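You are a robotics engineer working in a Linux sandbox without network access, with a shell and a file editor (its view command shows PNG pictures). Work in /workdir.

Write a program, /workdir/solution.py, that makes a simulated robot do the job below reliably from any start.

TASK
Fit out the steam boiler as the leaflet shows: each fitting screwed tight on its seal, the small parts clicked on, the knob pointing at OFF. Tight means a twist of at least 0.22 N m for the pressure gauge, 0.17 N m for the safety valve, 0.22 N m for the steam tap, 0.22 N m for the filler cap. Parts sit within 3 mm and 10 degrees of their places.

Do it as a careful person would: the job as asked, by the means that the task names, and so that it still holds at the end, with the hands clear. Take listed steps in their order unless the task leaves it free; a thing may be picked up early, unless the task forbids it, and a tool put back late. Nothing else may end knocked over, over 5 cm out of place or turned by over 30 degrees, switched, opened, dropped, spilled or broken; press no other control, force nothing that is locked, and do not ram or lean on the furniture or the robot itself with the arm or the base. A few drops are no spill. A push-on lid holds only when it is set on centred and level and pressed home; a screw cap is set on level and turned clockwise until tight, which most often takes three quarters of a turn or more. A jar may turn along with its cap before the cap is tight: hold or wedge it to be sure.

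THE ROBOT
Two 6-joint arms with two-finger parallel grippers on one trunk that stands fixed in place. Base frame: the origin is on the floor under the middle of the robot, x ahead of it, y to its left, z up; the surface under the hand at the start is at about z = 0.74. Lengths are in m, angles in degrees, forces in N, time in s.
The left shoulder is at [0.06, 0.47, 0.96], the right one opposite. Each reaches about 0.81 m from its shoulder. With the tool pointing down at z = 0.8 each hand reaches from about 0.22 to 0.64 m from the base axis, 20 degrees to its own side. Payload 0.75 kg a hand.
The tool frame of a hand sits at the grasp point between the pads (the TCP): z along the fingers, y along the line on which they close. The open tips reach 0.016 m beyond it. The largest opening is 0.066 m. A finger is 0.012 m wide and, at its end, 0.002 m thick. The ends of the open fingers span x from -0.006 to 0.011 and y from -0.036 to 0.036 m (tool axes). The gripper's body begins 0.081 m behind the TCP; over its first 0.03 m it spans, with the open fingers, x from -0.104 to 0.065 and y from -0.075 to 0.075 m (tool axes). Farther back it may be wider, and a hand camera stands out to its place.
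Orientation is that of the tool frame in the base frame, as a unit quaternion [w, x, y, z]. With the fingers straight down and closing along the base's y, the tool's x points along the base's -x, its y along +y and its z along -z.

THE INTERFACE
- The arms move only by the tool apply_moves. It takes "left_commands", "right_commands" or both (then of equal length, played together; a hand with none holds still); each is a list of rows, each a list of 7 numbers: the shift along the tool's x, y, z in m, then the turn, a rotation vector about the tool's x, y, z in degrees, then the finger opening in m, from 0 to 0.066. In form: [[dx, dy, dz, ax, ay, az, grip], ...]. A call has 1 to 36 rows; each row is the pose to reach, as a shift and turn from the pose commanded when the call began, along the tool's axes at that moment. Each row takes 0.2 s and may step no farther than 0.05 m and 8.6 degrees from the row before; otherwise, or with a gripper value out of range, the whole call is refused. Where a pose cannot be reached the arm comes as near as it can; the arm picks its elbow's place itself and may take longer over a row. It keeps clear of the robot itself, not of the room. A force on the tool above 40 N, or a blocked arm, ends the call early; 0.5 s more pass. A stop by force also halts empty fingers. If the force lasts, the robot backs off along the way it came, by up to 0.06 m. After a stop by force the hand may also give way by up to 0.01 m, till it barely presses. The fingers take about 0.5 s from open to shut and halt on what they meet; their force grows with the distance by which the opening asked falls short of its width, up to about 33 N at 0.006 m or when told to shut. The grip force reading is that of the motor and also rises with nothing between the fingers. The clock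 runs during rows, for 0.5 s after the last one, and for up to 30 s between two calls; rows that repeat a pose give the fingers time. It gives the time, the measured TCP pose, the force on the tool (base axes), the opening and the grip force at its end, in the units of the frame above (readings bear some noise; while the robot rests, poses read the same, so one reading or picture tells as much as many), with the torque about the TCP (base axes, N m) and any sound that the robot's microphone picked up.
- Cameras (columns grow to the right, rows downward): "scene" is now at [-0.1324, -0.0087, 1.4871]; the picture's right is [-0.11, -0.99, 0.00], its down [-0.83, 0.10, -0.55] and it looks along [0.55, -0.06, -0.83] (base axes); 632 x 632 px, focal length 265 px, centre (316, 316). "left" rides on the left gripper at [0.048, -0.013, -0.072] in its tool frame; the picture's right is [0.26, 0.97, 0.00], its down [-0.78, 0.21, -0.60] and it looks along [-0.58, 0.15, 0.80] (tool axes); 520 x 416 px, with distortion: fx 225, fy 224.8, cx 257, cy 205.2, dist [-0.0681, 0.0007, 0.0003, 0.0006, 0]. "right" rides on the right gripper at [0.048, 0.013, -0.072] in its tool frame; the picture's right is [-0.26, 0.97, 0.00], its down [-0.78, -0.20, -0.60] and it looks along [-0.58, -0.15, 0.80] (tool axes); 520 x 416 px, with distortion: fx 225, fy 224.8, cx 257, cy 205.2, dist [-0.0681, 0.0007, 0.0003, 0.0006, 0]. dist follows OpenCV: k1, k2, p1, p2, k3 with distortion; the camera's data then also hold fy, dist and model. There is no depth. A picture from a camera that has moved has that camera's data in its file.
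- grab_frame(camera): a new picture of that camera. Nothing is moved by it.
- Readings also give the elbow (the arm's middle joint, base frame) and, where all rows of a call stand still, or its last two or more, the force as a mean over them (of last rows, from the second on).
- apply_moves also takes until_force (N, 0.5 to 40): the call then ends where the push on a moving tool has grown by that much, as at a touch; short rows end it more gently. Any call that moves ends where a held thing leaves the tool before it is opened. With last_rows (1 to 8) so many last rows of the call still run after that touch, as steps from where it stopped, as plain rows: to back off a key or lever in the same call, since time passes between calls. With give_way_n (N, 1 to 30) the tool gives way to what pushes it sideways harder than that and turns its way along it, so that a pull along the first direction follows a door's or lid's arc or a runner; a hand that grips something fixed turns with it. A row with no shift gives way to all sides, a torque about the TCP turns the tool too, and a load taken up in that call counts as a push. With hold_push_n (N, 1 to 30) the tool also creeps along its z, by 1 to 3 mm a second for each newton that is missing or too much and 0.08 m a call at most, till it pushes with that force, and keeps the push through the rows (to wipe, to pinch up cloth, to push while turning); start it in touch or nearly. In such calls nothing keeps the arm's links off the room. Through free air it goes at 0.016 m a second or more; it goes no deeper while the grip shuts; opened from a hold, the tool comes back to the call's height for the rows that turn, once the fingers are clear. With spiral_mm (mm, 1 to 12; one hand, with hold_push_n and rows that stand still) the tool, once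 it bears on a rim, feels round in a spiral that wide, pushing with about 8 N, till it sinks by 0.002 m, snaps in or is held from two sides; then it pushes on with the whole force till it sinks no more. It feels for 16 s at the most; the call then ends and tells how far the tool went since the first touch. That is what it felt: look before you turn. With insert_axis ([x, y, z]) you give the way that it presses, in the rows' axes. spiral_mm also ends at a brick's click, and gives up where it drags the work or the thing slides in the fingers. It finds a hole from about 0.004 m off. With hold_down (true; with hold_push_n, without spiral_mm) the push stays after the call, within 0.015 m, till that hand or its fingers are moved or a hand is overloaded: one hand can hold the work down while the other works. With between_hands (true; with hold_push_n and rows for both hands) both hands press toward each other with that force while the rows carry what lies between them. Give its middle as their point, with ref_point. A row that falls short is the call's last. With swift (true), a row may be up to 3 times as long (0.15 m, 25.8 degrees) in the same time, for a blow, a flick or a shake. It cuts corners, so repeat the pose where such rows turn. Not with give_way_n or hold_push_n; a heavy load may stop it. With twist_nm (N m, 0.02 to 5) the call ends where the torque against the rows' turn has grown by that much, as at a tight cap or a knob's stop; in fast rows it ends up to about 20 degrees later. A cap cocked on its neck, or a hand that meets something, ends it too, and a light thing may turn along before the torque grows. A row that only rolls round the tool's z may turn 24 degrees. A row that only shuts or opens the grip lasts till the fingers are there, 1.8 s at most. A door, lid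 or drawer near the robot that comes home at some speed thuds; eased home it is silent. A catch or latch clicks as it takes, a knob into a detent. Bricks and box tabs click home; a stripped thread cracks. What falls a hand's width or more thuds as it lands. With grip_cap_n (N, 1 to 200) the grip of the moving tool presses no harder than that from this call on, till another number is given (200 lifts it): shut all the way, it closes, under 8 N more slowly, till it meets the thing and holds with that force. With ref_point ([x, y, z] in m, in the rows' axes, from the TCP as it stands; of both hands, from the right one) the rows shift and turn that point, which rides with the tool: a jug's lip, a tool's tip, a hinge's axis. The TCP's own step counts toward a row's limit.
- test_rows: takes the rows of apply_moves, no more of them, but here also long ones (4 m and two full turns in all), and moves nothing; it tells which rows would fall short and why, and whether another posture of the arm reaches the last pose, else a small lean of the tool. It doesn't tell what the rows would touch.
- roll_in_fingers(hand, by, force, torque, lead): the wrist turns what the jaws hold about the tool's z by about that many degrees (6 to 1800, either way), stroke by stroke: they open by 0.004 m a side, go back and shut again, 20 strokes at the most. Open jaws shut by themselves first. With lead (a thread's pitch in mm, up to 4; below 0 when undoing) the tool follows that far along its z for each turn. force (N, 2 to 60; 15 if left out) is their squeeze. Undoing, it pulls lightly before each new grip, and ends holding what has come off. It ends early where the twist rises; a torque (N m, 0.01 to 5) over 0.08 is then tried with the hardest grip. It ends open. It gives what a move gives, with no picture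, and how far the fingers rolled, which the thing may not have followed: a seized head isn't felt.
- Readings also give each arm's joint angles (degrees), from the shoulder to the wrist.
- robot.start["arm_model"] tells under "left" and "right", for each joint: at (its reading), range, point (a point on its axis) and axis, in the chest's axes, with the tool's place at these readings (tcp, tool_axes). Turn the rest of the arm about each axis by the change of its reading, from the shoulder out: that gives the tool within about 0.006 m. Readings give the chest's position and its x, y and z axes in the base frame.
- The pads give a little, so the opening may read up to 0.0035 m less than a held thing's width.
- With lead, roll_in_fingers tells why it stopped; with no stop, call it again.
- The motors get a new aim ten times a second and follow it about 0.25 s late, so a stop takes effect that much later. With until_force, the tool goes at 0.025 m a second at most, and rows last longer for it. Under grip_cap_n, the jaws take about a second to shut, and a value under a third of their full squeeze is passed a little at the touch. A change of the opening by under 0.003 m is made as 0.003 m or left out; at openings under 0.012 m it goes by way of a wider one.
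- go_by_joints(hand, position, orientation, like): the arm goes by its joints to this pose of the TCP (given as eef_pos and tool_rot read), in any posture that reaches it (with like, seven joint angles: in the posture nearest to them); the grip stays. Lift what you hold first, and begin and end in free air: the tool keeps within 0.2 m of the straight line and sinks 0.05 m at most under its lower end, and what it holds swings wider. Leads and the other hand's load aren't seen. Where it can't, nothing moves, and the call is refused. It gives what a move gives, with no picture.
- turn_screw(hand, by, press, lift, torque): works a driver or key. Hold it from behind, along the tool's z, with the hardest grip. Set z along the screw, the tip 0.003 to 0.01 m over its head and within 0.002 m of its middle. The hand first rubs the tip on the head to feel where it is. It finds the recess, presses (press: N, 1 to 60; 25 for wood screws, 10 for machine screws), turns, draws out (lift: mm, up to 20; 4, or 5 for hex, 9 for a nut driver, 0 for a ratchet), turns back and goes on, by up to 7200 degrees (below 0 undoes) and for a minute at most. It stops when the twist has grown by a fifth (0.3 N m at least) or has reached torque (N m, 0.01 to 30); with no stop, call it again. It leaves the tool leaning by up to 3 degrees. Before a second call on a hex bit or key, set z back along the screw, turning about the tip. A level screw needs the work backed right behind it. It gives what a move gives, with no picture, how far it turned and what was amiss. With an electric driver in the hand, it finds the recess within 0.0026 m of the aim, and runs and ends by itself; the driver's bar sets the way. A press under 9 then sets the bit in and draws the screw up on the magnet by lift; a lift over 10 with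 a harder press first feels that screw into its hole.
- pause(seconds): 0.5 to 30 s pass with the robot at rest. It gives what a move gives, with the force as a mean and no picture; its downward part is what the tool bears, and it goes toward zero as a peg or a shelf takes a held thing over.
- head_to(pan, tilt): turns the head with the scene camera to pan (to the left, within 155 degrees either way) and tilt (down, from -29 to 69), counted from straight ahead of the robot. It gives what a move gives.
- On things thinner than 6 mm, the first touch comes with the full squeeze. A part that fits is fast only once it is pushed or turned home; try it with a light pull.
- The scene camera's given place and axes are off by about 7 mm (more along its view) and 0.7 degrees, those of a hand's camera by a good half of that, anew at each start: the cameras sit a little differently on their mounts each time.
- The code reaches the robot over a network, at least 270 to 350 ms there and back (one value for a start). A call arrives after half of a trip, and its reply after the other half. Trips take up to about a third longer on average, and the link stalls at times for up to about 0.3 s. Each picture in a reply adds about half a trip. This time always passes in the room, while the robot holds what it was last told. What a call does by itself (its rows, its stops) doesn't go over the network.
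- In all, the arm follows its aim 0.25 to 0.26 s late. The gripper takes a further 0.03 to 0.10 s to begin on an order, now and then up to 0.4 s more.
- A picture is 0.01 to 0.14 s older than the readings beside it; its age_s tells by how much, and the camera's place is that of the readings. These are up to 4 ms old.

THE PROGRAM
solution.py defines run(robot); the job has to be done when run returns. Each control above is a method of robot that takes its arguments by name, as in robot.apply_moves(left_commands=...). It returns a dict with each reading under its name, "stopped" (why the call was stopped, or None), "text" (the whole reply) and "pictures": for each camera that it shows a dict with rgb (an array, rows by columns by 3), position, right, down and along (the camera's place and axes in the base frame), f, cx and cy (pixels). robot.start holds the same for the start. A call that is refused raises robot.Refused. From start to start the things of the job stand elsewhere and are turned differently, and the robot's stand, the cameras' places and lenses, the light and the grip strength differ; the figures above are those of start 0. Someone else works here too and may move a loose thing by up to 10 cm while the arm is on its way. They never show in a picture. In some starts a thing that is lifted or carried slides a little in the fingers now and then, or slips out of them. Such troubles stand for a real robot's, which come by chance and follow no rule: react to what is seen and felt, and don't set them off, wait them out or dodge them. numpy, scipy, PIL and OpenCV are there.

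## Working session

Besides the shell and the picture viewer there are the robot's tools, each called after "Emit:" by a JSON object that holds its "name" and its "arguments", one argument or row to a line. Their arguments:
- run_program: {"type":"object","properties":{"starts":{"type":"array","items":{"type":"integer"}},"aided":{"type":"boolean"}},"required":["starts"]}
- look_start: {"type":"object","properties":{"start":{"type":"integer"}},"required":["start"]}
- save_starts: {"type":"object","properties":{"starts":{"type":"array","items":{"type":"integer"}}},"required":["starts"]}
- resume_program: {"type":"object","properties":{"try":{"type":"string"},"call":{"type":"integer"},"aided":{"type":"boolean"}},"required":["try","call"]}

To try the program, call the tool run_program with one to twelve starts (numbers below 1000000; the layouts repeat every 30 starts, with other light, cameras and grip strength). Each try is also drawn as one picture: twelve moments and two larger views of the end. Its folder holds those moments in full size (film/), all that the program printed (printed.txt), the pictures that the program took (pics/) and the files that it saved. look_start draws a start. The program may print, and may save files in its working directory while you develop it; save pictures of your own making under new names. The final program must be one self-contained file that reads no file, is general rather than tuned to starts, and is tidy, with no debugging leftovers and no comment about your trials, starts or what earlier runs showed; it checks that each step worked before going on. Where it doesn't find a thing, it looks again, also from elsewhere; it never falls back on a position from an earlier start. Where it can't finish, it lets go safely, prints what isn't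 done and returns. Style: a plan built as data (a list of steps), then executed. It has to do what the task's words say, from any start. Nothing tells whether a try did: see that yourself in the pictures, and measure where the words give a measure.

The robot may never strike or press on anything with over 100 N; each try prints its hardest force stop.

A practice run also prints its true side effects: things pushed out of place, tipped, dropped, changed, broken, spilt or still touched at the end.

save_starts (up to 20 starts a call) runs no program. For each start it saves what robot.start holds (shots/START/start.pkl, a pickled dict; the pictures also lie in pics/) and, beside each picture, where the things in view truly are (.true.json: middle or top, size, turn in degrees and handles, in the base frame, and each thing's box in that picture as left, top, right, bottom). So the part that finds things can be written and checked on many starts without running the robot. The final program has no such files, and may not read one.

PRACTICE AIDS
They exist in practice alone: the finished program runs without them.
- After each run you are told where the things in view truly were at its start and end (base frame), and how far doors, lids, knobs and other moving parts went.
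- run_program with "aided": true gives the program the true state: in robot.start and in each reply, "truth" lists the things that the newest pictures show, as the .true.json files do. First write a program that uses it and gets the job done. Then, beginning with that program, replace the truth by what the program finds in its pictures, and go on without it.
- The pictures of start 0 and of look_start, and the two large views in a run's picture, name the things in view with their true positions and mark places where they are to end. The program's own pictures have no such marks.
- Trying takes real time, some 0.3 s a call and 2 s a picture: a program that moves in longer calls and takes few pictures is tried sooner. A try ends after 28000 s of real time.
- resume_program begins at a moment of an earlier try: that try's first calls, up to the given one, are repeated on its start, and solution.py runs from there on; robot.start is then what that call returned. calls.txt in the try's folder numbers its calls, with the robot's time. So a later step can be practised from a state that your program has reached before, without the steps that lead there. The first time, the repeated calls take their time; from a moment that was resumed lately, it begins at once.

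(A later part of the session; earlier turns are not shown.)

```bash
cd /workdir; cat src/h_moves.py src/i_grasps.py
```

```text
# ---------------------------------------------------------------------------- getting about and looking round

TABLE_CLUTTER = slab((230, 900), (-700, 700), (740, 815))
BOILER_CLUTTER = slab((-90, 100), (-148, 148), (0, 45))
SURVEY_POINTS = GRID[::7, ::7].reshape(-1, 2)


class Mover(World):
    """Moves one arm at a time, while the other waits aside."""

    def rest_posture(self, side):
        return solve(side, from_above(side, [0.30, 0.42 * SIGN[side], 1.06]))

    def go(self, arm, q, bulks=None):
        """Takes an arm to these joint angles by a free way."""
        for other in self.arms.values():
            if other is not arm and np.abs(other.q - self.rest_posture(other.side))[:3].max() > 12:
                self.travel(other, self.rest_posture(other.side), bulks)
        self.travel(arm, q, bulks)

    def travel(self, arm, q, bulks):
        bulks = self.bulks() if bulks is None else bulks
        if not arm.in_step:
            arm.jump(arm.q)
        for margin in (0.028, 0.015, 0.006):
            path = route(arm, arm.q, q, self.balls(arm), bulks, margin)
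            if path is not None:
                break
        else:
            raise Trouble(f'no free way for the {arm.side} arm')
        arm.insist(arm.follow(path[1:], pace=0.9 if margin > 0.02 and not arm.cradling else 0.5))

    def sweep(self, arm, points, worth, views, distance, most, bulks):
        """Takes pictures of those points that the views so far show least, while that pays."""
        arm.grip = WIDE if arm.held is None else arm.grip
        for _ in range(most if worth.any() else 0):
            wanted = worth * 0.3 ** self.coverage(views, points, distance)
            gain, q = self.vantage(arm, points, wanted, distance, bulks)
            if gain < 0.02 * worth.sum():
                return
            self.go(arm, q, bulks)
            views.append(self.look(arm))
            self.calibrate_on_boiler(views[-1])

    def field(self, side):
        """Points just over the table and the boiler, and how far each is this arm's to look at."""
        points = np.c_[SURVEY_POINTS, self.floor(SURVEY_POINTS) + 0.015]
        open_ = (norm(points - SHOULDER[side], axis=1) < 0.8) & (LEAFLET_BULK.moved(self.leaflet).distance(points) > 0.02)
        return points, open_ * ramp(points[:, 1] * SIGN[side], -0.08, 0.02) * ramp(np.abs(points[:, 1]), 0.7, 0.55)

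    def survey(self):
        """Calibrates both arms on the boiler and finds what lies on the table."""
        views = [self.view_of(arm, self.robot.start['pictures'][side]) for side, arm in self.arms.items()]
        for view in views:
            self.calibrate_mount(view)
        for side, arm in self.arms.items():
            arm.jump(self.rest_posture(side))
        if not self.find_fixtures(self.robot.grab_frame(camera='scene')['pictures']['scene']):
            raise Trouble('the boiler is not in sight')
        for view in views:
            self.calibrate_on_boiler(view, searching=True)
        for side, arm in self.arms.items():
            own = [view for view in views if view.side == side and view.shows_boiler]
            for distance in (0.3, 0.24, 0.22, 0.2, 0.2, 0.24, 0.24):
                if len(own) < 5:
                    marks, bulks = apply(self.boiler, BOILER_MARKS.centres), self.bulks() + [TABLE_CLUTTER]
                    self.go(arm, self.vantage(arm, marks + 0.005 * UP, np.ones(len(marks)), distance, bulks, own)[1], bulks)
                    views.append(self.look(arm))
                    own += [views[-1]] * self.calibrate_on_boiler(views[-1], searching=len(own) < 4)
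            if len(own) < 4:
                raise Trouble(f'the {side} camera cannot make out the boiler')
            points, worth = self.field(side)
            self.sweep(arm, points, worth * (points[:, 2] < 0.8), views, 0.3, 7, bulks)
        self.calibrate_afresh(views)
        self.identify(views)
        for arm in list(self.arms.values())[::-1] * 2:
            if any(thing.T is None for thing in self.things.values()):
                points, worth = self.field(arm.side)
                self.sweep(arm, points, worth * (points[:, 2] < 0.8), views, 0.2, 4, self.bulks() + [TABLE_CLUTTER])
                self.identify(views)

    def find(self, thing, places, views=()):
        """Looks for a thing in the given views, then in new ones: round the places where it may be, and farther and
        farther off."""
        bulks, views = self.bulks() + [TABLE_CLUTTER, BOILER_CLUTTER.moved(self.boiler)], list(views)
        thing.T = None
        if views:
            self.identify(views)
        arms = sorted(self.arms.values(), key=lambda arm: norm(places[-1] - SHOULDER[arm.side]))
        for radius, distance, most in ((0.06, 0.19, 3), (0.15, 0.22, 3), (0.3, 0.26, 4), (2, 0.26, 7), (2, 0.2, 8)):
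            for arm in arms:
                if thing.T is not None:
                    return
                points, worth = self.field(arm.side)
                off, count = norm(points[:, None, :2] - np.array(places)[:, :2], axis=2).min(1), len(views)
                self.sweep(arm, points, worth * (off < radius), views, distance, most, bulks)
                if len(views) > count:
                    self.review(views)
        if thing.T is None:
            raise Hopeless(f'the {thing.name} is nowhere to be seen')


# ---------------------------------------------------------------------------- choosing how to take a thing

HOVER = 0.04
DESCENT = list(shift(z=np.array([0, 0.015, HOVER])))
REGRASP_COST = 2.0
TAKEABLE = 4.0
SHOVE = 0.035
ATTITUDES = np.array([(tilt, azimuth, roll) for tilt in range(0, 66, 8) for roll in range(0, 360, 20)
                      for azimuth in range(-60, 61, 15 if tilt else 360)], float).T
Grasp = namedtuple('Grasp', 'arm hold tool point index')
Pusher = namedtuple('Pusher', 'arm width end load')
Shove = namedtuple('Shove', 'cost pusher tool way', defaults=[None] * 3)


def awkwardness(arm, tools, width, bulks, moves=DESCENT):
    """The cost of each tool pose, with these moves from it; infinite where there is no reach or no room."""
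    cost = (angle_between(tools[:, :3, 2], -UP) / 60) ** 2
    cost[cost > 1.4] = np.inf
    spare, room = np.full(len(tools), 99.0), np.full(len(tools), 1.0)
    q = arm.joints_for(tools)
    cost += ramp(q[:, 2], 70, 40) ** 2 + ramp(q[:, 4], 35, 15) ** 2
    for move in moves:
        open_ = np.isfinite(cost)
        spare[open_] = np.minimum(spare[open_], slack(arm.joints_for(move @ tools[open_])))
        cost[spare < 0] = np.inf
    for move in moves:
        open_ = np.isfinite(cost)
        if open_.any():
            room[open_] = np.minimum(room[open_], clearance(move @ tools[open_], hand_balls(width), bulks))
        cost[room < 1.5 * MM] = np.inf
    return cost + ramp(spare, 16, 0) ** 2 + 2 * ramp(room, 9 * MM, 0) ** 2


def pusher(arm, rake=None, in_hand=None):
    """A hand's shut fingertips, or the top end of a part that it holds by the foot."""
    if rake is None:
        return Pusher(arm, 0, TIP - 4 * MM * UP, hand_balls(0)[:12])
    return Pusher(arm, rake.holds[-1].width, apply(in_hand, (rake.height - 3 * MM) * UP), rake.surface(in_hand))


class Planner(Mover):
    """Chooses the arm, the grasp, and any shove or stop on the table by which a thing gets to its place."""

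    def grasp_costs(self, holds, T, bulks, play=0.005, dropping=False):
        """The cost of each grasp on a thing at pose T, by arm, hold, lean and azimuth."""
        costs = np.full((2, len(holds), len(LEANS), len(AZIMUTHS)), np.inf, np.float32)
        for i, arm in enumerate(self.arms.values()):
            for j, hold in enumerate(holds):
                tools = above(T, max(0, MM - hold.low) * dropping) @ hold.tools[hold.fits.any(1)]
                costs[i, j, hold.fits.any(1)] = awkwardness(arm, tools.reshape(-1, 4, 4), hold.opening(play),
                                                            bulks).reshape(tools.shape[:2]) + 0.3 * j
        return costs

    def grasp_at(self, holds, index):
        side, kind, lean, azimuth = index
        hold = holds[kind]
        return Grasp(self.arms[SIDES[side]], hold, hold.tools[lean, azimuth], hold.points[lean], tuple(index))

    def best_grasp(self, hold, T, bulks, across):
        """The easiest grasp without play; its fingers close square to a level direction, if one is given."""
        costs = self.grasp_costs([hold], T, bulks, 0) + 5 * ((T @ hold.tools)[..., :3, 1] @ across) ** 2
        if np.isinf(costs.min()):
            raise Trouble('there is no room for a hand')
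        return self.grasp_at([hold], np.unravel_index(costs.argmin(), costs.shape))

    def by_spin(self, thing, T, spins, bulks, dropping=False):
        """The poses that T gives at these steps of spin, and what each grasp costs there."""
        costs = self.grasp_costs(thing.holds, T, bulks, 0.004, dropping)
        return [(T @ rot('z', AZIMUTHS[k]), np.roll(costs, -k, -1)) for k in spins]

    def free_spots(self, thing, bulks):
        """Free places on the table: one between the arms and one in front of each."""
        points = np.c_[GRID[8::3, ::3].reshape(-1, 2), np.full(GRID[8::3, ::3].size // 2, TABLE + 0.01)]
        inland = -TABLE_TOP.moved(self.boiler).distance(points) - 0.015
        room = np.min([inland] + [bulk.distance(points) for bulk in bulks], 0) - thing.shape.radius
        crowding = np.where(room > 0.006, 0.08 * ramp(room, 0.05, 0), np.inf)
        far = [norm(points - SHOULDER[side], axis=1) for side in SIDES]
        wishes = [np.maximum(*far)] + [norm(points[:, :2] - (0.42, 0.33 * SIGN[side]), axis=1) / 3 for side in SIDES]
        return [points[np.argmin(wish + crowding), :2] for wish in wishes]

    def stops(self, thing, bulks, dropping, tilts=None):
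        """The poses in which the thing could be set down on its way, with the grasps' costs."""
        found = []
        for x, y in self.free_spots(thing, bulks):
            for tilt in tilts or thing.tilts:
                T = thing.resting(tilt, 0, 0, TABLE)
                spins = [k for k, spin in enumerate(AZIMUTHS) if thing.lowest(T @ rot('z', spin)) > TABLE - 2 * MM]
                for yaw in [0] if tilt == 0 else range(0, 360 * (tilt < 160), 30):
                    found += self.by_spin(thing, shift(x, y) @ rot('z', yaw) @ T, spins, bulks, dropping)
        return found

    def taking_costs(self, thing, T, bulks):
        fits = np.array([hold.fits & (hold.low > 0 or on_peg(thing, T)) for hold in thing.holds])
        return np.where(fits, self.grasp_costs(thing.holds, T, bulks), np.inf)

    def plan_transfer(self, thing, goals, bulks):
        """The first carry of the cheapest way to one of the goals: its cost, the grasp, the pose to set the
        thing at, and whether that is a goal."""
        taking = self.taking_costs(thing, thing.T, bulks)
        own = np.where([hold.fits for hold in thing.holds], 0, np.inf).astype(np.float32)
        places, onward = goals, 2 * np.array([cost for _, cost in goals]) + own
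        for side, kind, lean, _ in thing.tried:
            onward[:, side, kind, max(lean - 1, 0):lean + 2] += 1.5
        if (taking + onward).min() > REGRASP_COST + 1:
            stops = self.stops(thing, bulks, False)
            places, retaking = goals + stops, np.array([cost for _, cost in stops]) + own
            setting = np.array([cost for _, cost in self.stops(thing, bulks, True)]) + own \
                if thing.name in PEG_SEATS else retaking
            for _ in range(2):
                rest = (retaking + onward.min(0)).min((1, 2, 3, 4), keepdims=True)
                onward = np.vstack([onward[:len(goals)], setting + rest + REGRASP_COST])
        total = taking + onward
        place, *index = np.unravel_index(total.argmin(), total.shape)
        return total.min(), self.grasp_at(thing.holds, index), places[place][0], place < len(goals)

    def escapes(self, thing, bulks):
        """The straight ways along which a thing could slide to where it can be taken: cost, direction and length."""
        points, edge, found = thing.surface(above(thing.T, 3 * MM))[:, :3], TABLE_TOP.moved(self.boiler), []
        least = min(0, *(bulk.distance(points).min() for bulk in bulks)) - MM
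        for way in rot('z', AZIMUTHS)[:, :3, 0]:
            for length in np.arange(0.02, 0.2, 0.02):
                swept = points + way * np.array([length, length - 0.01])[:, None, None]
                if min(bulk.distance(swept).min() for bulk in bulks) < least or edge.distance(swept).max() > -0.015:
                    break
                cost = self.taking_costs(thing, pose(way * length) @ thing.T, bulks).min()
                if cost < TAKEABLE - 0.4:
                    found.append((length / SHOVE + cost / 2, way, length))
                    break
        return sorted(found, key=lambda escape: escape[0])

    def shove_at(self, pusher, thing, T, way, bulks, bound=np.inf):
        """The easiest shove along a way for a thing at pose T: low down and with room to spare, if that can be."""
        own, heights = [bulk.moved(T) for bulk in thing.bulks], thing.surface(T)[:, 2]
        moves, balls = np.array(DESCENT + [pose(way * SHOVE)]), np.vstack([pusher.load, hand_balls(pusher.width)])
        best = Shove(bound)
        for rise in np.arange(0, max(np.ptp(heights) - 0.014, MM), 0.005):
            line = np.r_[apply(T, thing.shape.centre)[:2], heights.min() + 0.011 + rise] - np.outer(range(80), way * MM)
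            room = np.min([bulk.distance(line + lift * UP) for bulk in own for lift in (0, 0.01, 0.02)], 0)
            for standoff, handicap in ((0.018, 70 * rise), (0.012, 70 * rise + 0.5)):
                if handicap > best.cost or room[0] > -3 * MM:
                    break
                tools = from_above(pusher.arm.side, line[np.argmax(room > standoff)], *ATTITUDES) @ pose(-pusher.end)
                costs = awkwardness(pusher.arm, tools, pusher.width, bulks, moves) + handicap
                for i in np.argsort(costs)[:min(60, np.sum(costs < best.cost))]:
                    path = moves @ tools[i]
                    if min(clearance(path[:-1], balls, own).min(), clearance(path, pusher.load, bulks).min()) > 2 * MM:
                        best = Shove(costs[i], pusher, tools[i], way)
                        break
        return best if best.pusher else Shove(np.inf)

    def plan_shove(self, pusher, thing, escapes, bulks):
        """The first shove along the cheapest escape that this pusher can see through."""
        best = Shove(np.inf)
        for cost, way, length in escapes:
            first = self.shove_at(pusher, thing, thing.T, way, bulks, 2 * (best.cost - cost))
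            last = pose(way * (length - 0.025)) @ thing.T
            if first.pusher and (length < 0.05 or self.shove_at(pusher, thing, last, way, bulks).pusher):
                best = first._replace(cost=cost + first.cost / 2)
        return best

    def rake_costs(self, rake, thing, escapes, bulks):
        """For each grasp on the rake, the cost of shoving the thing clear with it."""
        hold, costs = rake.holds[-1], np.full((2, len(rake.holds), len(LEANS), len(AZIMUTHS)), np.inf, np.float32)
        for i, arm in enumerate(self.arms.values()):
            for lean in np.flatnonzero(hold.fits.any(1)):
                costs[i, -1, lean] = self.plan_shove(pusher(arm, rake, inverse(hold.tools[lean, 0])), thing, escapes, bulks).cost
        return costs - min(costs.min(), 99)
```

```bash
cd /workdir; cat src/j_hands.py
```

```text
# ---------------------------------------------------------------------------- taking and setting down


def unspun(T, like):
    """T turned about its own axis to be as near as it can to another pose."""
    return T @ rot('z', heading(T[:3, :3].T @ like[:3, 0]))


def on_boiler(site, height):
    """The pose, in the boiler's frame, of an upright thing on a site with its lower end that high (mm)."""
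    return shift(*np.array([*SITES[site], height]) * MM)


class Handler(Planner):
    """Takes things, carries them and sets them down, looking before and after."""

    def set_grip(self, arm, width, force=200):
        arm.grip = width
        arm.command([arm.aim], wait=1, grip_cap_n=force)

    def shut(self, arm, thing, hold, force):
        self.set_grip(arm, 0, force)
        if abs(arm.width + 0.0015 - hold.width) > 0.004:
            raise Trouble(f'the fingers missed the {thing.name}')

    def slide(self, arm, T, pace=0.3):
        arm.insist(arm.slide(T, pace=pace))

    def rise(self, arm, height=HOVER, pace=0.3):
        self.slide(arm, arm.tool_at(lifted(arm, arm.q, height)), pace)

    def hover(self, arm, T, opening):
        """Brings an empty hand to just above a tool pose."""
        arm.grip = arm.spread = opening
        self.go(arm, arm.joints_for(above(T, HOVER)))

    def merit(self, thing, T, view, outlines):
        """How well a fit is borne out by edges and colours."""
        backdrop = Backdrop(view, self.bodies(view, [thing]))
        return agreement(outlines) + 0.3 * backdrop.overlap(thing.shape, (inverse(self.camera(view)) @ T)[None])[0]

    def refit(self, thing, T, views, doubt):
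        """Fits a thing that is close to T, whichever way its spout or its mark points."""
        T, outlines = self.refine(thing, T, views, doubt, reaches=(8, 6, 4, 3, 2, 2))
        if thing.period == 360:
            return self.refine(thing, self.best_spin(thing, T, views, thing.shape), views, doubt, reaches=(4, 2))
        return T, outlines

    def confirm(self, thing, views):
        """Refits a resting thing to close views of it."""
        doubt = self.rest_doubt(thing, thing.T, 0.003, 4) * [1, 1, 1, 1.5, 1.5, 1, 1]
        T, outlines = self.refit(thing, thing.T, views, doubt)
        merit = self.merit(thing, T, views[-1], outlines)
        if merit < 0.5:
            wider = self.try_at(thing, thing.T, [Backdrop(view, self.bodies(view, [thing])) for view in views])
            merit, T = wider if wider[0] > merit + 0.05 else (merit, T)
        self.report('confirm', thing, T, views, outlines, merit)
        if merit < FAINT:
            raise Trouble(f'the {thing.name} is not where it was')
        thing.T = T

    def take(self, thing, grasp):
        arm, hold, planned, views = grasp.arm, grasp.hold, thing.T, []
        self.hover(arm, planned @ grasp.tool, hold.opening(0.007))
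        for height in (0.016, 0.008):
            views.append(self.look(arm))
            self.confirm(thing, views)
            target = (unspun(thing.T, planned) if hold.any_spin else thing.T) @ grasp.tool
            if norm(gap(target, planned @ grasp.tool)[3:]) > 35:
                raise Trouble(f'the {thing.name} lies otherwise than it seemed')
            self.slide(arm, above(target, height), 0.1)
        arm.home_in(target, grasp.point, 0.8 * MM)
        if hold.loose:
            self.set_grip(arm, hold.width + 0.004)
            self.set_grip(arm, hold.width - 0.6 * MM * (thing.misses % 4))
            if arm.width > hold.width + 0.004:
                raise Trouble(f'the fingers met something beside the {thing.name}')
        else:
            self.shut(arm, thing, hold, thing.squeeze)
        in_hand = inverse(arm.tool) @ thing.T
        off_centre = (apply(in_hand, hold.middle) - apply(inverse(grasp.tool), hold.middle))[1]
        arm.held, arm.grasp, arm.in_hand = thing, grasp, shift(y=-off_centre) @ in_hand
        self.rise(arm, pace=0.08 if hold.loose else 0.12)
        self.check_hand(arm, self.look(arm))

    def check_hand(self, arm, view):
        """Measures how the held thing sits between the fingers."""
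        thing, back, guess, pivot = arm.held, inverse(arm.mount), arm.in_hand, arm.grasp.hold.middle
        doubt = np.array([2 * MM, 0.5 * MM, 2 * MM, 1.5, 5, 1.5, 4])
        target = (view, thing.shape, lambda x: back @ vary(guess, pivot, x), self.bodies(view, [thing]))
        x, _, outlines = fit([target], np.diag(doubt) ** 2, reaches=(9, 7, 5, 3, 2, 2))
        T = arm.tool @ vary(guess, pivot, x)
        merit = self.merit(thing, T, view, outlines)
        self.report('hand', thing, T, [view], outlines, merit)
        if merit < (0.5 if arm.cradling else 0.15):
            raise Trouble(f'the {thing.name} is not seen in the hand')
        arm.in_hand = view.in_hand = vary(guess, pivot, x)

    def let_go(self, arm):
        thing = arm.held
        thing.T, arm.held = arm.tool @ arm.in_hand, None
        self.set_grip(arm, arm.grasp.hold.opening(0.004), thing.squeeze)
        self.rise(arm)

    def set_down(self, arm, place, looking=True):
        """Sets the held thing on the table."""
        thing, drop = arm.held, max(-0.5 * MM, MM - arm.grasp.hold.low)
        self.go(arm, arm.joints_for(above(place @ inverse(arm.in_hand), HOVER)))
        if looking:
            self.check_hand(arm, self.look(arm))
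        target = above(place @ inverse(arm.in_hand), drop)
        self.slide(arm, above(target, 0.01), 0.15)
        arm.sink(target, apply(arm.in_hand, thing.middle))
        self.let_go(arm)
        thing.T = place
        if looking:
            self.confirm(thing, [self.look(arm)])

    def bring(self, thing, goals):
        """Gets a thing into a hand that suits one of the goals, which are poses with the costs of the grasps there;
        returns that arm and that pose."""
        self.dislodge(thing)
        for _ in range(5):
            cost, grasp, place, final = self.plan_transfer(thing, goals, self.bulks([thing]))
            self.report_plan(thing, cost, grasp, place, final)
            if np.isinf(cost):
                raise Trouble(f'no hand can bring the {thing.name} to its place')
            self.take(thing, grasp)
            if final:
                return grasp.arm, place
            self.set_down(grasp.arm, place)
        raise Trouble(f'the {thing.name} does not come to lie well')

    def move_aside(self, thing):
        self.dislodge(thing)
        self.set_down(*self.bring(thing, self.stops(thing, self.bulks(), True, thing.tilts[:1])))

    def takeable(self, thing):
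        return thing.T is not None and not thing.fitted \
            and self.taking_costs(thing, thing.T, self.bulks([thing])).min() < TAKEABLE

    def shove(self, thing, shove):
        arm, planned, end = shove.pusher.arm, thing.centre, shove.pusher.end
        arm.grip = 0
        self.go(arm, arm.joints_for(above(shove.tool, HOVER)))
        view = self.look(arm)
        if arm.held is not None:
            self.check_hand(arm, view)
            end = pusher(arm, arm.held, arm.in_hand).end
        with suppress(Trouble):  # the pusher may hide the thing
            self.confirm(thing, [view])
        start = pose((thing.centre - planned) * [1, 1, 0]) @ shove.tool @ pose(shove.pusher.end - end)
        self.slide(arm, above(start, 0.015), 0.1)
        arm.sink(start, end)
        self.report_shove(thing, shove, start, end)
        self.slide(arm, pose(shove.way * SHOVE) @ start, 0.05)
        self.report_shove(thing, shove, pose(shove.way * SHOVE) @ start, end)
        self.slide(arm, pose(shove.way * (SHOVE - 0.01) + UP * HOVER) @ start, 0.15)
        self.find(thing, [thing.centre + shove.way * (SHOVE - 0.01)], [self.look(arm)])

    def dislodge(self, thing):
        """Shoves a thing that no hand can take till one can: with the fingertips, or else with a long part as a rake.
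        Parts that are in the way of that are moved aside."""
        shoves = 0
        while not self.takeable(thing):
            bulks, shoves = self.bulks([thing]), shoves + 1
            escapes = self.escapes(thing, bulks)
            shove = min((self.plan_shove(pusher(arm, arm.held, arm.in_hand), thing, escapes, bulks)
                         for arm in self.arms.values()), key=lambda shove: shove.cost)
            self.report_escape(thing, escapes, shove)
            if shove.pusher and shoves < 16:
                self.shove(thing, shove)
            elif self.taking_costs(thing, thing.T, bulks).min() < np.inf:
                break
            elif shoves >= 16 or not self.get_help(thing, escapes):
                raise Trouble(f'no hand can get at the {thing.name}')
        if shoves:
            self.clear_hands()

    def get_help(self, thing, escapes):
        """Takes a rake with which the thing can be shoved, or else moves its nearest neighbour aside."""
        self.clear_hands()
        for rake in (self.things[name] for name in RAKES):
            if self.takeable(rake):
                goals = [(rake.T, self.rake_costs(rake, thing, escapes, self.bulks([thing, rake])))]
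                if self.plan_transfer(rake, goals, self.bulks([rake]))[0] < np.inf:
                    return self.bring(rake, goals)
        for other in sorted(self.placed([thing]), key=lambda other: norm(other.centre - thing.centre)):
            if norm(other.centre - thing.centre) < 0.2 and other.holds and not on_peg(other, other.T) and self.takeable(other):
                self.move_aside(other)
                return True
        return False

    def clear_hands(self):
        """Gets the hands empty and up in free air; returns the places where what they held may be."""
        places = []
        for arm in self.arms.values():
            thing, low = arm.held, arm.tool[2, 3] < 0.98
            if low or thing is not None:
                arm.relax()
            if thing is not None:
                places.append(apply(arm.tool @ arm.in_hand, thing.middle))
                arm.held = thing if arm.width > 0.002 else None
            if arm.held is None and arm.grip < arm.spread:
                self.set_grip(arm, arm.spread)
            if low and not arm.slide(arm.tool_at(lifted(arm, arm.q, HOVER)), pace=0.12):
                arm.relax()
                arm.held = None
                self.set_grip(arm, arm.spread)
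                self.rise(arm, pace=0.12)
            if arm.held is not None:
                cost, place = min(((costs[arm.grasp.index], T) for T, costs in self.stops(thing, self.bulks(), True)),
                                  key=lambda stop: stop[0])
                self.set_down(arm, place if np.isfinite(cost) else thing.T, looking=False)
                places.append(thing.centre)
            if arm.tool[2, 3] < 0.96:
                self.travel(arm, lifted(arm, arm.q, 0.08), None)
        return places

    def boiler_seen(self, view, site):
        """The boiler's pose as this one view shows it, which holds for small moves of that arm."""
        guess, back, centre = self.boiler, inverse(self.camera(view)), np.r_[SITES[site], 0] * MM
        doubt, others = np.diag([1.5 * MM] * 3 + [0.5] * 3 + [0.01]) ** 2, self.boiler_target(view)[3]

        def place(x):
            return back @ vary(guess, centre, x)

        x = fit([(view, BOILER_MARKS, place, others + [(BOILER_CASE, back @ guess)])], doubt, reaches=(7, 5, 3, 2))[0]
        x, _, outlines = fit([(view, BOILER, place, others)], doubt, x, (2, 2))
        self.report('boiler', None, x, [view], outlines, 0)
        return vary(guess, centre, x)

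    def line_up(self, arm, site, rest, entry, within=0.6 * MM):
        """Brings the held thing over a site, its lower end just above the entry; returns the tool pose at which
        it would rest there in a pose given in the boiler's frame."""
        clear = entry - arm.held.lowest(rest)
        self.go(arm, arm.joints_for(above(self.boiler @ rest @ inverse(arm.in_hand), clear + 0.03)))
        for tries in range(4):
            for height, across in ((0.012, 3 * MM), (0.002, within)):
                view = self.look(arm)
                self.check_hand(arm, view)
                target = self.boiler_seen(view, site) @ rest @ inverse(arm.in_hand)
                if clearance(target, hand_balls(arm.width), self.bulks())[0] < -3 * MM or slack(arm.joints_for(target)) < -6:
                    raise Trouble(f'the {arm.held.name} sits badly in the hand')
                arm.home_in(above(target, clear + height), arm.in_hand[:3, 3], across)
            if norm(arm.error(target, arm.in_hand[:3, 3])[:2]) < within * (1.3 + 0.5 * tries):
                return target
            self.rise(arm, 0.022)
        raise Trouble(f'the {arm.held.name} does not come into line')

    def inspect(self, arm, thing, site):
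        """Looks for a thing at each height at which it may be on its site; returns its pose from that site."""
        view = self.look(arm)
        seen = self.boiler_seen(view, site) @ inverse(self.boiler)
        doubt, best = np.array([0.8 * MM, 0.8 * MM, 2.5 * MM, 4, 4, 0.1, 8]), (0.0, None, None)
        for start in sorted(thing.haunts, key=lambda T: abs(T[2, 3] - thing.T[2, 3])):
            if best[0] < SURE:
                T, outlines = self.refit(thing, seen @ unspun(start, thing.T), [view], doubt)
                best = max(best, (self.merit(thing, T, view, outlines), T, outlines), key=lambda found: found[0])
        merit, T, outlines = best
        self.report('inspect', thing, T, [view], outlines, merit)
        if merit < FAINT:
            raise Trouble(f'the {thing.name} is not seen on its site')
        thing.T = inverse(seen) @ T
        return inverse(self.boiler @ on_boiler(site, 0)) @ thing.T
```

```bash
cd /workdir; cat src/k_mates.py src/l_plan.py; cat dev/rec.py dev/hlp.py
```

```text
# ---------------------------------------------------------------------------- fitting things on the boiler

THREAD_TURN = 1080
MOST_TWIST = 0.3
TRIES = 7


class Fitter(Handler):
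    """The ways in which a part goes on: each takes up the work wherever it stands."""

    def is_on(self, thing, step):
        T = inverse(self.boiler @ on_boiler(step.site, 0)) @ thing.T
        highest = max((step.entry + step.rest) / 2, step.rest + 4) * MM
        return not thing.jammed and norm(T[:2, 3]) < 4 * MM and T[2, 3] < highest \
            and angle_between(T[:3, 2], UP) < (50 if thing.name in PEG_SEATS else 22)

    def check_seated(self, thing, step, T, within):
        if abs(T[2, 3] - step.seat * MM) > within or not self.is_on(thing, step):
            raise Trouble(f'the {thing.name} is not down on its seat')

    def fetch(self, thing, step):
        """Gets a part into a hand; returns that arm and the pose, in the boiler's frame, that it is to rest in."""
        thing.jammed, thing.turned = False, 0
        goal = self.boiler @ on_boiler(step.site, step.rest)
        arm, rest = self.bring(thing, self.by_spin(thing, goal, step.spins, self.bulks([thing])))
        thing.tried.append(arm.grasp.index)
        return arm, inverse(self.boiler) @ rest

    def lay_ready(self, thing, step):
        """Moves a part into the open if no hand could take it once the parts before it are on the boiler."""
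        before = {self.things[other.part]: self.boiler @ on_boiler(other.site, other.seat)
                  for other in FITTING[:[other.part for other in FITTING].index(step.part)]}
        bulks = self.bulks([thing, *before]) + [bulk.moved(T) for other, T in before.items() for bulk in other.bulks]
        if self.taking_costs(thing, thing.T, bulks).min() > TAKEABLE - 0.4:
            self.move_aside(thing)

    def insert(self, thing, step):
        """Brings a part and slides it on till it rests, feeling round where it does not go on at once; returns
        the arm and the tool pose at which the part would be home."""
        arm, rest = self.fetch(thing, step)
        for _ in range(3):
            target, end = self.line_up(arm, step.site, rest, step.entry * MM, MM), arm.in_hand[:3, 3]
            if arm.sink(above(target, (step.entry - step.rest - 3) * MM), end, patience=2) > MM:
                self.report_peck(arm, step, (0, 0), target)
                target = arm.rub(target, end)
            if -arm.error(target, end)[2] < (step.entry - step.rest - 1) * MM and arm.sink(target, end) < 3.5 * MM:
                self.report_peck(arm, step, (1, 1), target)
                return arm, pose(UP * (step.seat - step.rest) * MM - arm.error(target, end)[:3] * [1, 1, 0]) @ target
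            self.report_peck(arm, step, (9, 9), target)
            arm.relax()
            self.rise(arm, 0.025)
        raise Trouble(f'the {thing.name} does not go on')

    def press(self, thing, step, width, across=0 * UP, **forces):
        """Presses a part home with the fingertips that far apart (mm); returns the arm and the height left."""
        hold, seat = Hold(thing.height / MM, width, 0, leans=(0, 60)), self.boiler @ on_boiler(step.site, step.seat)
        bulks = [bulk for bulk in self.bulks([thing]) if norm(bulk.T[:2, 3] - seat[:2, 3]) > 0.002]
        grasp = self.best_grasp(hold, seat, bulks, across)
        arm, clear = grasp.arm, (step.rest - step.seat + 4) * MM
        self.hover(arm, above(seat @ grasp.tool, clear - 0.015), hold.width)
        for height, within in ((0.01, 3 * MM), (0, 0.8 * MM)):
            target = self.boiler_seen(self.look(arm), step.site) @ inverse(self.boiler) @ seat @ grasp.tool
            arm.home_in(above(target, clear + height), grasp.point, within)
        left = arm.push(target, grasp.point, **forces)
        self.rise(arm)
        self.set_grip(arm, WIDE)
        thing.T = unspun(above(seat, max(left, 0)), thing.T)
        return arm, left

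    def hook_on(self, arm, step, rest):
        """Hooks the far side of a ring that is held by its wall over its stud, and draws it into line."""
        wall = apply(inverse(arm.in_hand), arm.grasp.point) * [1, 1, 0]
        along = rot('z', heading(wall))
        dip = rot('y', -np.degrees(4.2 * MM / (2 * norm(wall) - 2 * MM)))
        rest = rest @ along @ shift(norm(wall) - 1.5 * MM) @ dip @ shift(-norm(wall)) @ inverse(along)
        target = self.line_up(arm, step.site, rest, step.entry * MM)
        arm.sink(target, arm.in_hand[:3, 3], patience=2)
        pull = (self.boiler @ rest)[:3, :3] @ unit(wall) * [1, 1, 0] * 3.5 * MM
        arm.home_in(pose(pull + UP * (arm.tool - target)[2, 3]) @ target, arm.in_hand[:3, 3], MM)
        self.report_peck(arm, step, (0, 0), target)

    def lay_seal(self, thing, step):
        """Lays a seal over the tip of its stud and presses it down, crosswise each time that it tilts and sticks."""
        if not self.is_on(thing, step):
            arm, rest = self.fetch(thing, step)
            if arm.grasp.hold.aside:
                self.hook_on(arm, step, rest)
            else:
                target = self.line_up(arm, step.site, rest, step.entry * MM)
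                arm.sink(above(target, -0.004), arm.in_hand[:3, 3], patience=2)
                self.report_peck(arm, step, (0, 0), target)
            self.let_go(arm)
            self.report_seat(thing, step, self.inspect(arm, thing, step.site))
        across = 0 * UP
        for _ in range(5):
            if not self.is_on(thing, step):
                raise Trouble(f'the {thing.name} is not on its stud')
            arm, left = self.press(thing, step, 2 * thing.shape.corners[:, 0].max() / MM - 8.2, across, hardest=24, enough=18)
            T, across = self.inspect(arm, thing, step.site), arm.tool[:3, 1]
            self.report_seat(thing, step, T)
            if left < 2 * MM:
                return self.check_seated(thing, step, T, 3.5 * MM)
        thing.jammed = True
        raise Trouble(f'the {thing.name} does not go down')

    def drop_in(self, thing, step):
        arm, _ = self.insert(thing, step)
        self.let_go(arm)
        self.check_seated(thing, step, self.inspect(arm, thing, step.site), 3 * MM)

    def click_on(self, thing, step):
        """Pushes a part on while it is held, and if that brings no click, harder from above."""
        arm = self.arms['left']
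        clicks, seat = arm.clicks, self.boiler @ on_boiler(step.site, step.seat)
        try:
            if not thing.clicked and not self.is_on(thing, step):
                arm, target = self.insert(thing, step)
                if arm.clicks == clicks:
                    arm.push(target, arm.in_hand[:3, 3], hardest=18)
                self.let_go(arm)
            for _ in range(3):
                if thing.clicked or arm.clicks > clicks:
                    thing.T = unspun(seat, thing.T)
                    return
                arm, left = self.press(thing, step, 0, hardest=33)
                if left < -3 * MM:
                    raise Trouble(f'the {thing.name} is not on its site')
        finally:
            thing.clicked |= arm.clicks > clicks
        thing.jammed = not thing.clicked
        raise Trouble(f'the {thing.name} does not click')

    def best_stroke(self, thing):
        """The grasp from which the longest easy turn can be made, and that turn."""
        hold = thing.holds[0]
        costs = np.where(hold.fits, self.grasp_costs([hold], thing.T, self.bulks([thing])), np.inf)
        worst, options = costs, []
        for steps in range(1, 21):
            worst = np.maximum(worst, np.roll(costs, steps, -1))
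            options.append((worst.min() + 8 / steps, steps, worst.argmin()))
        cost, steps, index = min(options)
        if np.isinf(cost):
            raise Trouble(f'there is no room to turn the {thing.name}')
        return self.grasp_at([hold], np.unravel_index(index, costs.shape)), 15 * steps

    def surround(self, grasp, T, site):
        """Brings open fingers down round a part at pose T; returns how its arm's camera would correct T."""
        arm = grasp.arm
        self.hover(arm, T @ grasp.tool, grasp.hold.opening(0.005))
        for height, across in ((0.012, 3 * MM), (0, 1.2 * MM)):
            seen = self.boiler_seen(self.look(arm), site) @ inverse(self.boiler)
            arm.home_in(above(seen @ T @ grasp.tool, height), grasp.point, across)
        return seen

    def swing(self, grasp, T, start, end, lead=0.0, **options):
        """Turns the hand clockwise round the axis of pose T; returns the angle that it got to."""
        arm, angles = grasp.arm, np.linspace(start, end, int(abs(end - start) / 2) + 2)
        path = arm.joints_for(T @ shift(z=-lead * (angles - start) / 360) @ rot('z', -angles) @ grasp.tool)
        return end if arm.follow(path[1:], **options) else angles[np.abs(path - arm.q).sum(1).argmin()]

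    def tighten(self, thing, step):
        """Turns a part stroke by stroke, till two strokes end with the twist asked for, over what idle ones read.
        The grip is such that it slips before the thread can come to harm."""
        def place():
            height = step.seat + (step.rest - step.seat) * max(0, 1 - thing.turned / THREAD_TURN)
            return unspun(self.boiler @ on_boiler(step.site, height), start)

        start, hold, lead = thing.T, thing.holds[0], (step.rest - step.seat) * MM * 360 / THREAD_TURN
        thing.T = place()
        grasp, stroke = self.best_stroke(thing)
        arm, seen, firm = grasp.arm, self.surround(grasp, place(), step.site), 0
        self.report_stroke(grasp, stroke)
        angle = self.swing(grasp, seen @ place(), 0, stroke, pace=0.6) if thing.turned > THREAD_TURN / 2 else 0
        idle = [arm.twist(thing.T)] * (angle == stroke)
        for extra in range(-THREAD_TURN // stroke - 3, 8):
            begin = max(0, stroke - 60) if firm or extra > 0 else 0
            if arm.in_step and angle != begin:
                self.swing(grasp, seen @ place(), angle, begin, pace=0.9)
            T = place() @ rot('z', -begin)
            if not arm.in_step or norm(arm.error(seen @ T @ grasp.tool, grasp.point)[:3]) > 4 * MM:
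                self.rise(arm)
                seen = self.surround(grasp, T, step.site)
            self.shut(arm, thing, hold, (1 + 0.1 * max(extra, 0)) / hold.width)
            angle = self.swing(grasp, seen @ place(), begin, stroke, lead, pace=0.6, twist_nm=MOST_TWIST)
            thing.turned, thing.T = thing.turned + angle - begin, thing.T @ rot('z', begin - angle)
            if arm.in_step and thing.turned < 0.85 * THREAD_TURN:
                idle.append(arm.twist(thing.T))
            elif thing.turned > 0.9 * THREAD_TURN or extra > 0:
                firm += 'torque' in arm.stop or arm.in_step and arm.twist(thing.T) - np.median(idle or [0.3]) > step.twist
            self.report_turn(arm, thing, angle - begin, (idle, firm))
            if not arm.in_step:
                arm.relax()
            self.set_grip(arm, hold.opening(0.004))
            if firm == 2:
                thing.T = place()
                self.rise(arm)
                return self.set_grip(arm, WIDE)
        thing.turned, thing.jammed = 0, thing.misses > 1
        raise Trouble(f'the {thing.name} does not come tight')

    def screw_on(self, thing, step):
        if not self.is_on(thing, step):
            self.let_go(self.insert(thing, step)[0])
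        self.tighten(thing, step)

    def click_and_point(self, thing, step):
        """Clicks a knob on, and turns it till its mark points along the boiler's x."""
        self.click_on(thing, step)
        for _ in range(6):
            grasp, stroke = self.best_stroke(thing)
            arm, T = grasp.arm, thing.T @ rot('z', -stroke / 2)
            self.hover(arm, T @ grasp.tool, WIDE)
            off = heading(self.inspect(arm, thing, step.site)[:3, 0])
            self.report_seat(thing, step, inverse(self.boiler @ on_boiler(step.site, 0)) @ thing.T)
            if abs(off) < 4:
                return
            T = unspun(self.boiler @ on_boiler(step.site, step.seat), T)
            seen = self.surround(grasp, T, step.site)
            self.shut(arm, thing, grasp.hold, thing.squeeze)
            angle = self.swing(grasp, seen @ T, 0, np.clip(off, -stroke / 2, stroke / 2), pace=0.2, twist_nm=MOST_TWIST)
            thing.T = thing.T @ rot('z', -angle)
            arm.relax()
            self.set_grip(arm, grasp.hold.opening(0.004))
            self.rise(arm)
        raise Trouble(f'the {thing.name} does not point at OFF')

    def carry_out(self, step):
        """Does a step; after a trouble it clears the hands, finds the part again and goes on from there."""
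        thing = self.things[step.part]
        heights = np.linspace(step.seat, step.entry, int((step.entry - step.seat) / 5) + 2)
        thing.haunts = [self.boiler @ on_boiler(step.site, height) for height in heights]
        if thing.name in PEG_SEATS:
            thing.haunts += list(above(thing.haunts[-1], -5 * MM) @ rot('z', AZIMUTHS[::4]) @ rot('x', 30))
        for thing.misses in range(TRIES):
            try:
                if thing.misses or thing.T is None:
                    places = [self.boiler[:3, 3] if thing.T is None else thing.centre] + self.clear_hands()
                    if not thing.clicked and thing.turned < 180:
                        self.find(thing, places)
                step.action(self, thing, step)
                thing.fitted = step.action is not Fitter.lay_ready
                return True
            except Trouble as trouble:
                print(f'{step.part}, try {thing.misses + 1}: {trouble}')
                if isinstance(trouble, Hopeless):
                    break
        return False

    def withdraw(self):
        """Sets down what is held and takes both hands clear."""
        self.clear_hands()
        for side, arm in self.arms.items():
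            self.travel(arm, self.rest_posture(side), None)


# ---------------------------------------------------------------------------- the job

# Heights are in mm over the boiler's top, for a part's lower end: where it enters its site, where it comes to
# rest by its own weight, and where it sits when it is home. The twist, in N m, makes a fitting tight; the spins
# are the steps of AZIMUTHS by which a part may be turned on its site.
Step = namedtuple('Step', 'action part site entry rest seat twist spins', defaults=[0, range(len(AZIMUTHS))])
FITTING = [
    Step(Fitter.lay_seal, 'black seal', 'WATER', 30.8, 30.0, 4.6),
    Step(Fitter.lay_seal, 'green seal', 'STEAM', 22.8, 22.0, 4.6),
    Step(Fitter.lay_seal, 'red seal', 'SAFETY', 22.8, 21.5, 4.6),
    Step(Fitter.lay_seal, 'blue seal', 'GAUGE', 22.8, 21.5, 4.6),
    Step(Fitter.drop_in, 'strainer', 'WATER', 30.8, 8.8, 8.8),
    Step(Fitter.screw_on, 'filler cap', 'WATER', 30.8, 14.6, 8.6, twist=0.22),
    Step(Fitter.screw_on, 'safety valve', 'SAFETY', 22.8, 13.1, 8.6, twist=0.17),
    Step(Fitter.screw_on, 'steam tap', 'STEAM', 22.8, 13.1, 8.6, twist=0.22),
    Step(Fitter.screw_on, 'pressure gauge', 'GAUGE', 22.8, 13.1, 8.6, twist=0.22),
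    Step(Fitter.click_on, 'red handwheel', 'STEAM', 66.1, 56.5, 55.0),
    Step(Fitter.click_on, 'green lens', 'green post', 8.6, 2.5, 0.0),
    Step(Fitter.click_on, 'red lens', 'red post', 8.6, 2.5, 0.0),
    Step(Fitter.click_on, 'blue stopper', 'OUTLET', 20.0, 5.0, 2.9),
    Step(Fitter.click_and_point, 'heat knob', 'knob pin', 11.8, 2.5, 0.0, spins=[0]),
]
PLAN = [step._replace(action=Fitter.lay_ready) for step in FITTING[6:] + FITTING[4:6]] + FITTING


import pickle, time, traceback
np.set_printoptions(precision=2, suppress=True, linewidth=200)
LOG=[]
class Rec:
    def __init__(s,r): s._r=r;s.start=r.start;s.Refused=r.Refused;s.last=r.start;s.truth={};LOG.append(('start',{},s._strip(r.start)))
    def _strip(s,o):
        d={k:v for k,v in o.items() if k!='pictures'}
        t=o.get('truth') or []
        if isinstance(t,dict): t=t.get('things',[])
        for a in t: s.truth[a['name']]=a
        if 'time' in o: s.time=o['time']
        d['pictures']={c:{k:v for k,v in p.items() if k!='rgb'} for c,p in o.get('pictures',{}).items()};return d
    def __getattr__(s,n):
        def f(**k):
            o=getattr(s._r,n)(**k);LOG.append((n,k,s._strip(o)));s.last=o
            if o.get('stopped') and 'left the tool' not in o['stopped'] and 'torque grew' not in o['stopped'] or 'out of reach' in o['text']: print('!!',ncalls(),(o.get('stopped') or str(extra(o)))[:90])
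            return o
        return f
def extra(o): return [l for l in o['text'].split('\n') if not l.startswith(('left_','right_','chest','head pan','time','left joints allow','right joints allow'))]
def note(tag,**k): LOG.append(('note:'+tag,k,{}))
_command=Arm.command
def command(s,aims,*a,**k):
    b=(s.aim.copy(),s.read.copy());r=_command(s,aims,*a,**k);note('servo',h=s.side,aim0=b[0],read0=b[1],aims=np.array(aims),aim=s.aim.copy(),read=s.read.copy(),ok=r,held=s.held is not None,free=getattr(s,'free',True));return r
Arm.command=command
import builtins
say=builtins.print
TRACE=open('trace.txt','w')
def print(*a,**k): say(*a,**k,file=TRACE,flush=True)
def run(robot):
    try: main(Rec(robot))
    except Exception: say(traceback.format_exc()[-1000:]);print(traceback.format_exc())
    finally: pickle.dump(LOG,open('log.pkl','wb'))
TN=lambda n:n.replace('blue stopper','blue outlet stopper').replace(' lens',' lamp lens')
def ncalls(): return sum(1 for n,_,_ in LOG if not n.startswith('note') and n!='start')+Rec.base
Rec.base=0
def save(W,tag):
    d=dict(errors=W.errors,doubt=W.doubt,boiler_guess=W.boiler_guess,leaflet=W.leaflet,call=ncalls(),truth=W.robot.truth,
        things={n:(t.T,t.fitted) for n,t in W.things.items()},arms={s:(a.aim,a.in_step,a.lean,a.grip,a.held and (a.held.name,a.grasp.index),a.in_hand) for s,a in W.arms.items()},
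        first={s:(dict(rgb=v.rgb,f=v.focal[0],fy=v.focal[1],cx=v.middle[0],cy=v.middle[1],dist=v.distortion),None) for s,v in W.first_views.items()})
    pickle.dump(d,open('ck_%s.pkl'%tag,'wb'));print('ck',tag,d['call'])
def load(W,path):
    d=pickle.load(open('/workdir/runs/%s/ck_%s.pkl'%tuple(path.split(':')),'rb'));W.adopt(d['errors'],d['doubt']);W.boiler_guess,W.leaflet=d['boiler_guess'],d['leaflet'];Rec.base=d['call']
    if hasattr(W.robot,'truth'): W.robot.truth={**d['truth'],**W.robot.truth}
    for n,(T,f) in d['things'].items(): W.things[n].T,W.things[n].fitted=T,f
    for s,a in W.arms.items(): a.aim,a.in_step,a.lean,a.grip,h,a.in_hand=d['arms'][s];a.held=h and W.things[h[0]];a.grasp=h and W.grasp_at(a.held.holds,h[1])
    for s,(p,m) in d['first'].items(): v=W.first_views[s]=View(p);v.side,v.width,v.held,v.window=s,WIDE,None,None
NREP=[0]
def _report(W,kind,th,T,views,outs,merit=0):
    if outs is None: return
    v=views[-1];o=outs[-1];NREP[0]+=1
    note('fit',kind=kind,name=th and th.name,T=T,agree=agreement(outs),merit=merit,k=NREP[0],errors=W.errors,boiler=W.boiler,q=W.arms[v.side].q,side=v.side,in_hand=W.arms[v.side].in_hand)
    if th is None: s='%s'%(T[:6]*[1e3,1e3,1e3,1,1,1]).round(1)
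    else:
        old=th.T if kind!='hand' else W.arms[v.side].tool@W.arms[v.side].in_hand
        g=gap(T@pose(th.middle),old@pose(th.middle));t=W.robot.truth.get(TN(th.name),{})
        s='%s d=%s tilt %.1f (%s)'%(th.name,(g*[1e3,1e3,1e3,1,1,1]).round(1),angle_between(T[:3,2],UP),t.get('tilt'))
    if VERBOSE: print(' #%d %s %.2f/%.2f %s'%(NREP[0],kind,agreement(outs),merit,s))
    if th is not None and o.count and VERBOSE:
        uv=v.project(o.points);a,b=uv.min(0),uv.max(0);m=(a+b)/2;k=150/(max((b-a).max(),30)*.8)
        im=cv2.warpAffine(v.rgb[:,:,::-1].copy(),np.array([[k,0,150-k*m[0]],[0,k,150-k*m[1]]]),(300,300),flags=cv2.INTER_CUBIC)
        for p,g in zip(uv,o.weight*(np.abs(o.offset)<.8)): cv2.circle(im,tuple(((p-m)*k+150).round().astype(int)),1,(255,255,0) if g>.25 else (255,0,255),-1)
        im=np.ascontiguousarray(im[::-1,::-1]);cv2.putText(im,'%d %s %.2f'%(NREP[0],kind,agreement(outs)),(3,14),0,.5,(255,255,255),1);cv2.imwrite('fit%03d.jpg'%NREP[0],im)
VERBOSE=True
World.report=_report

def tr(W,n): t=W.robot.truth.get(TN(n),{});return '%s y%s t%s'%(t.get('centre'),t.get('yaw'),t.get('tilt'))
def sounds(arm): return [l[:50] for l in extra(arm.reply) if l.strip() and 'stops so far' not in l][:2] or ''
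def _plan(W,th,cost,g,place,final): print(' plan %s c%d cost %.1f %s hold %d final %s tilts %.0f %.0f'%(th.name,ncalls(),cost,g.arm.side,th.holds.index(g.hold),final,angle_between((th.T@g.tool)[:3,2],-UP),angle_between((place@g.tool)[:3,2],-UP)))
def _peck(W,arm,step,off,target): print('  %s c%d'%({0:'touch',1:'in',9:'MISS'}[off[0]],ncalls()),'err',(-arm.error(target,arm.in_hand[:3,3])*[1e3,1e3,1e3,1,1,1]).round(1),'w %.1f'%(arm.width*1e3),tr(W,step.part),sounds(arm))
CUR=['']
def _press(arm,f,target,p): PRESS.append(f);VERBOSE and print('   press',f,(-arm.error(target,p)[:3]*1e3).round(1),'%.0f'%norm(arm.force),arm.robot.truth.get(TN(CUR[0]),{}).get('centre',[0,0,''])[2],sounds(arm))
Arm.report_press=_press
def _stroke(W,g,stroke): print('  strokes c%d'%ncalls(),g.arm.side,stroke,'lean %.0f'%angle_between(g.tool[:3,2],-UP))
def _turn(W,arm,th,a,w): print("  turn %.0f"%a,"g%.0f M %.2f-%.2f f%d"%(arm.reply[arm.side+'_grasp_force'],arm.twist(th.T),np.median(w[0] or [9]),w[1]),tr(W,th.name)[15:],arm.stop[-28:] if "tool pass" not in arm.stop else "FORCE")
def _seat(W,th,step,T): print('  seat c%d'%ncalls(),(T[:3,3]*1e3).round(1),'tilt %.1f head %.0f'%(angle_between(T[:3,2],UP),heading(T[:3,0])),tr(W,th.name))
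World.report_plan,World.report_peck,World.report_stroke,World.report_turn,World.report_seat=_plan,_peck,_stroke,_turn,_seat
PRESS=[];RUB=[]
Arm.report_rub=lambda a,xy,z:RUB.append('%.1f,%.1f,%.1f'%(*(xy*1e3),z*1e3))
_rub=Arm.rub
def rub(s,*a):
    RUB.clear()
    try: return _rub(s,*a)
    finally: print('  rub n%d'%len(RUB),' '.join(RUB))
Arm.rub=rub
_push=Arm.push
def push(s,T,p,*a,**k):
    PRESS.clear();c=s.clicks;left=_push(s,T,p,*a,**k);print('  push c%d n%d f%d left %.1f click %d'%(ncalls(),len(PRESS),(PRESS or [0])[-1],left*1e3,s.clicks-c),s.side[0],'lean %.0f'%angle_between(s.tool[:3,2],-UP),(s.error(T,p)[:2]*1e3).round(1),s.robot.truth.get(TN(CUR[0]),{}).get('tilt'));return left
Arm.push=push
def _shove(W,th,sh,T,end): a=sh.pusher.arm;print('   shove c%d err'%ncalls(),(-a.error(T,end)*[1e3,1e3,1e3,1,1,1]).round(1),'q',a.q.round(0),'F',a.force.round(0),'w%.1f'%(a.width*1e3))
def _escape(W,th,esc,sh): print('  escape',th.name,'c%d t%.0f'%(ncalls(),W.robot.time),(apply(th.T,th.shape.centre)*1e3).round(),'tilt %.0f'%angle_between(th.T[:3,2],UP),tr(W,th.name),'n%d'%len(esc),sh.pusher and '%.1f %s %s way %.0f h%.0f'%(sh.cost,sh.pusher.arm.side,'rake' if sh.pusher.width else 'tips',heading(sh.way),(apply(sh.tool,sh.pusher.end)[2]-TABLE)*1e3))
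World.report_shove,World.report_escape=_shove,_escape
def fresh(robot,ck=None):
    W=Fitter(robot)
    if ck: load(W,ck)
    else: W.survey();save(W,'survey');print('missing',[n for n,t in W.things.items() if t.T is None])
    return W
def held(W): return W.arms['left' if W.arms['left'].held else 'right']
def simple(W,names=None,stop=False,limit=3800,plan=None):
    out=[];broken=set()
    for step in plan or PLAN:
        ready=step.action is Fitter.lay_ready;tag=('ready ' if ready else '')+step.part
        if (names is None or step.part in names) and not W.things[step.part].fitted and W.robot.time<limit and step.site not in broken:
            c=ncalls();print('==',tag,'t%.0f c%d'%(W.robot.time,c));CUR[0]=step.part
            try:
                ok=W.carry_out(step)
                if ok and ncalls()>c: save(W,tag.replace(' ','_'))
                if not ok: print('FAILED',tag);W.withdraw()
            except Exception: print(traceback.format_exc());ok=False;out.append('EXC')
            if not ok: broken.add(step.site)
            if not ok or W.things[step.part].misses or ready and ncalls()>c: out.append('%s %s'%(tag,'FAILED' if not ok else '+%d'%W.things[step.part].misses))
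            if stop and not ok: break
    W.withdraw();s='END t%.0f cpu %.0f c%d %s'%(W.robot.time,time.process_time(),ncalls(),'; '.join(out));say(s);print(s)
NAMES=[s.part for s in FITTING]
```

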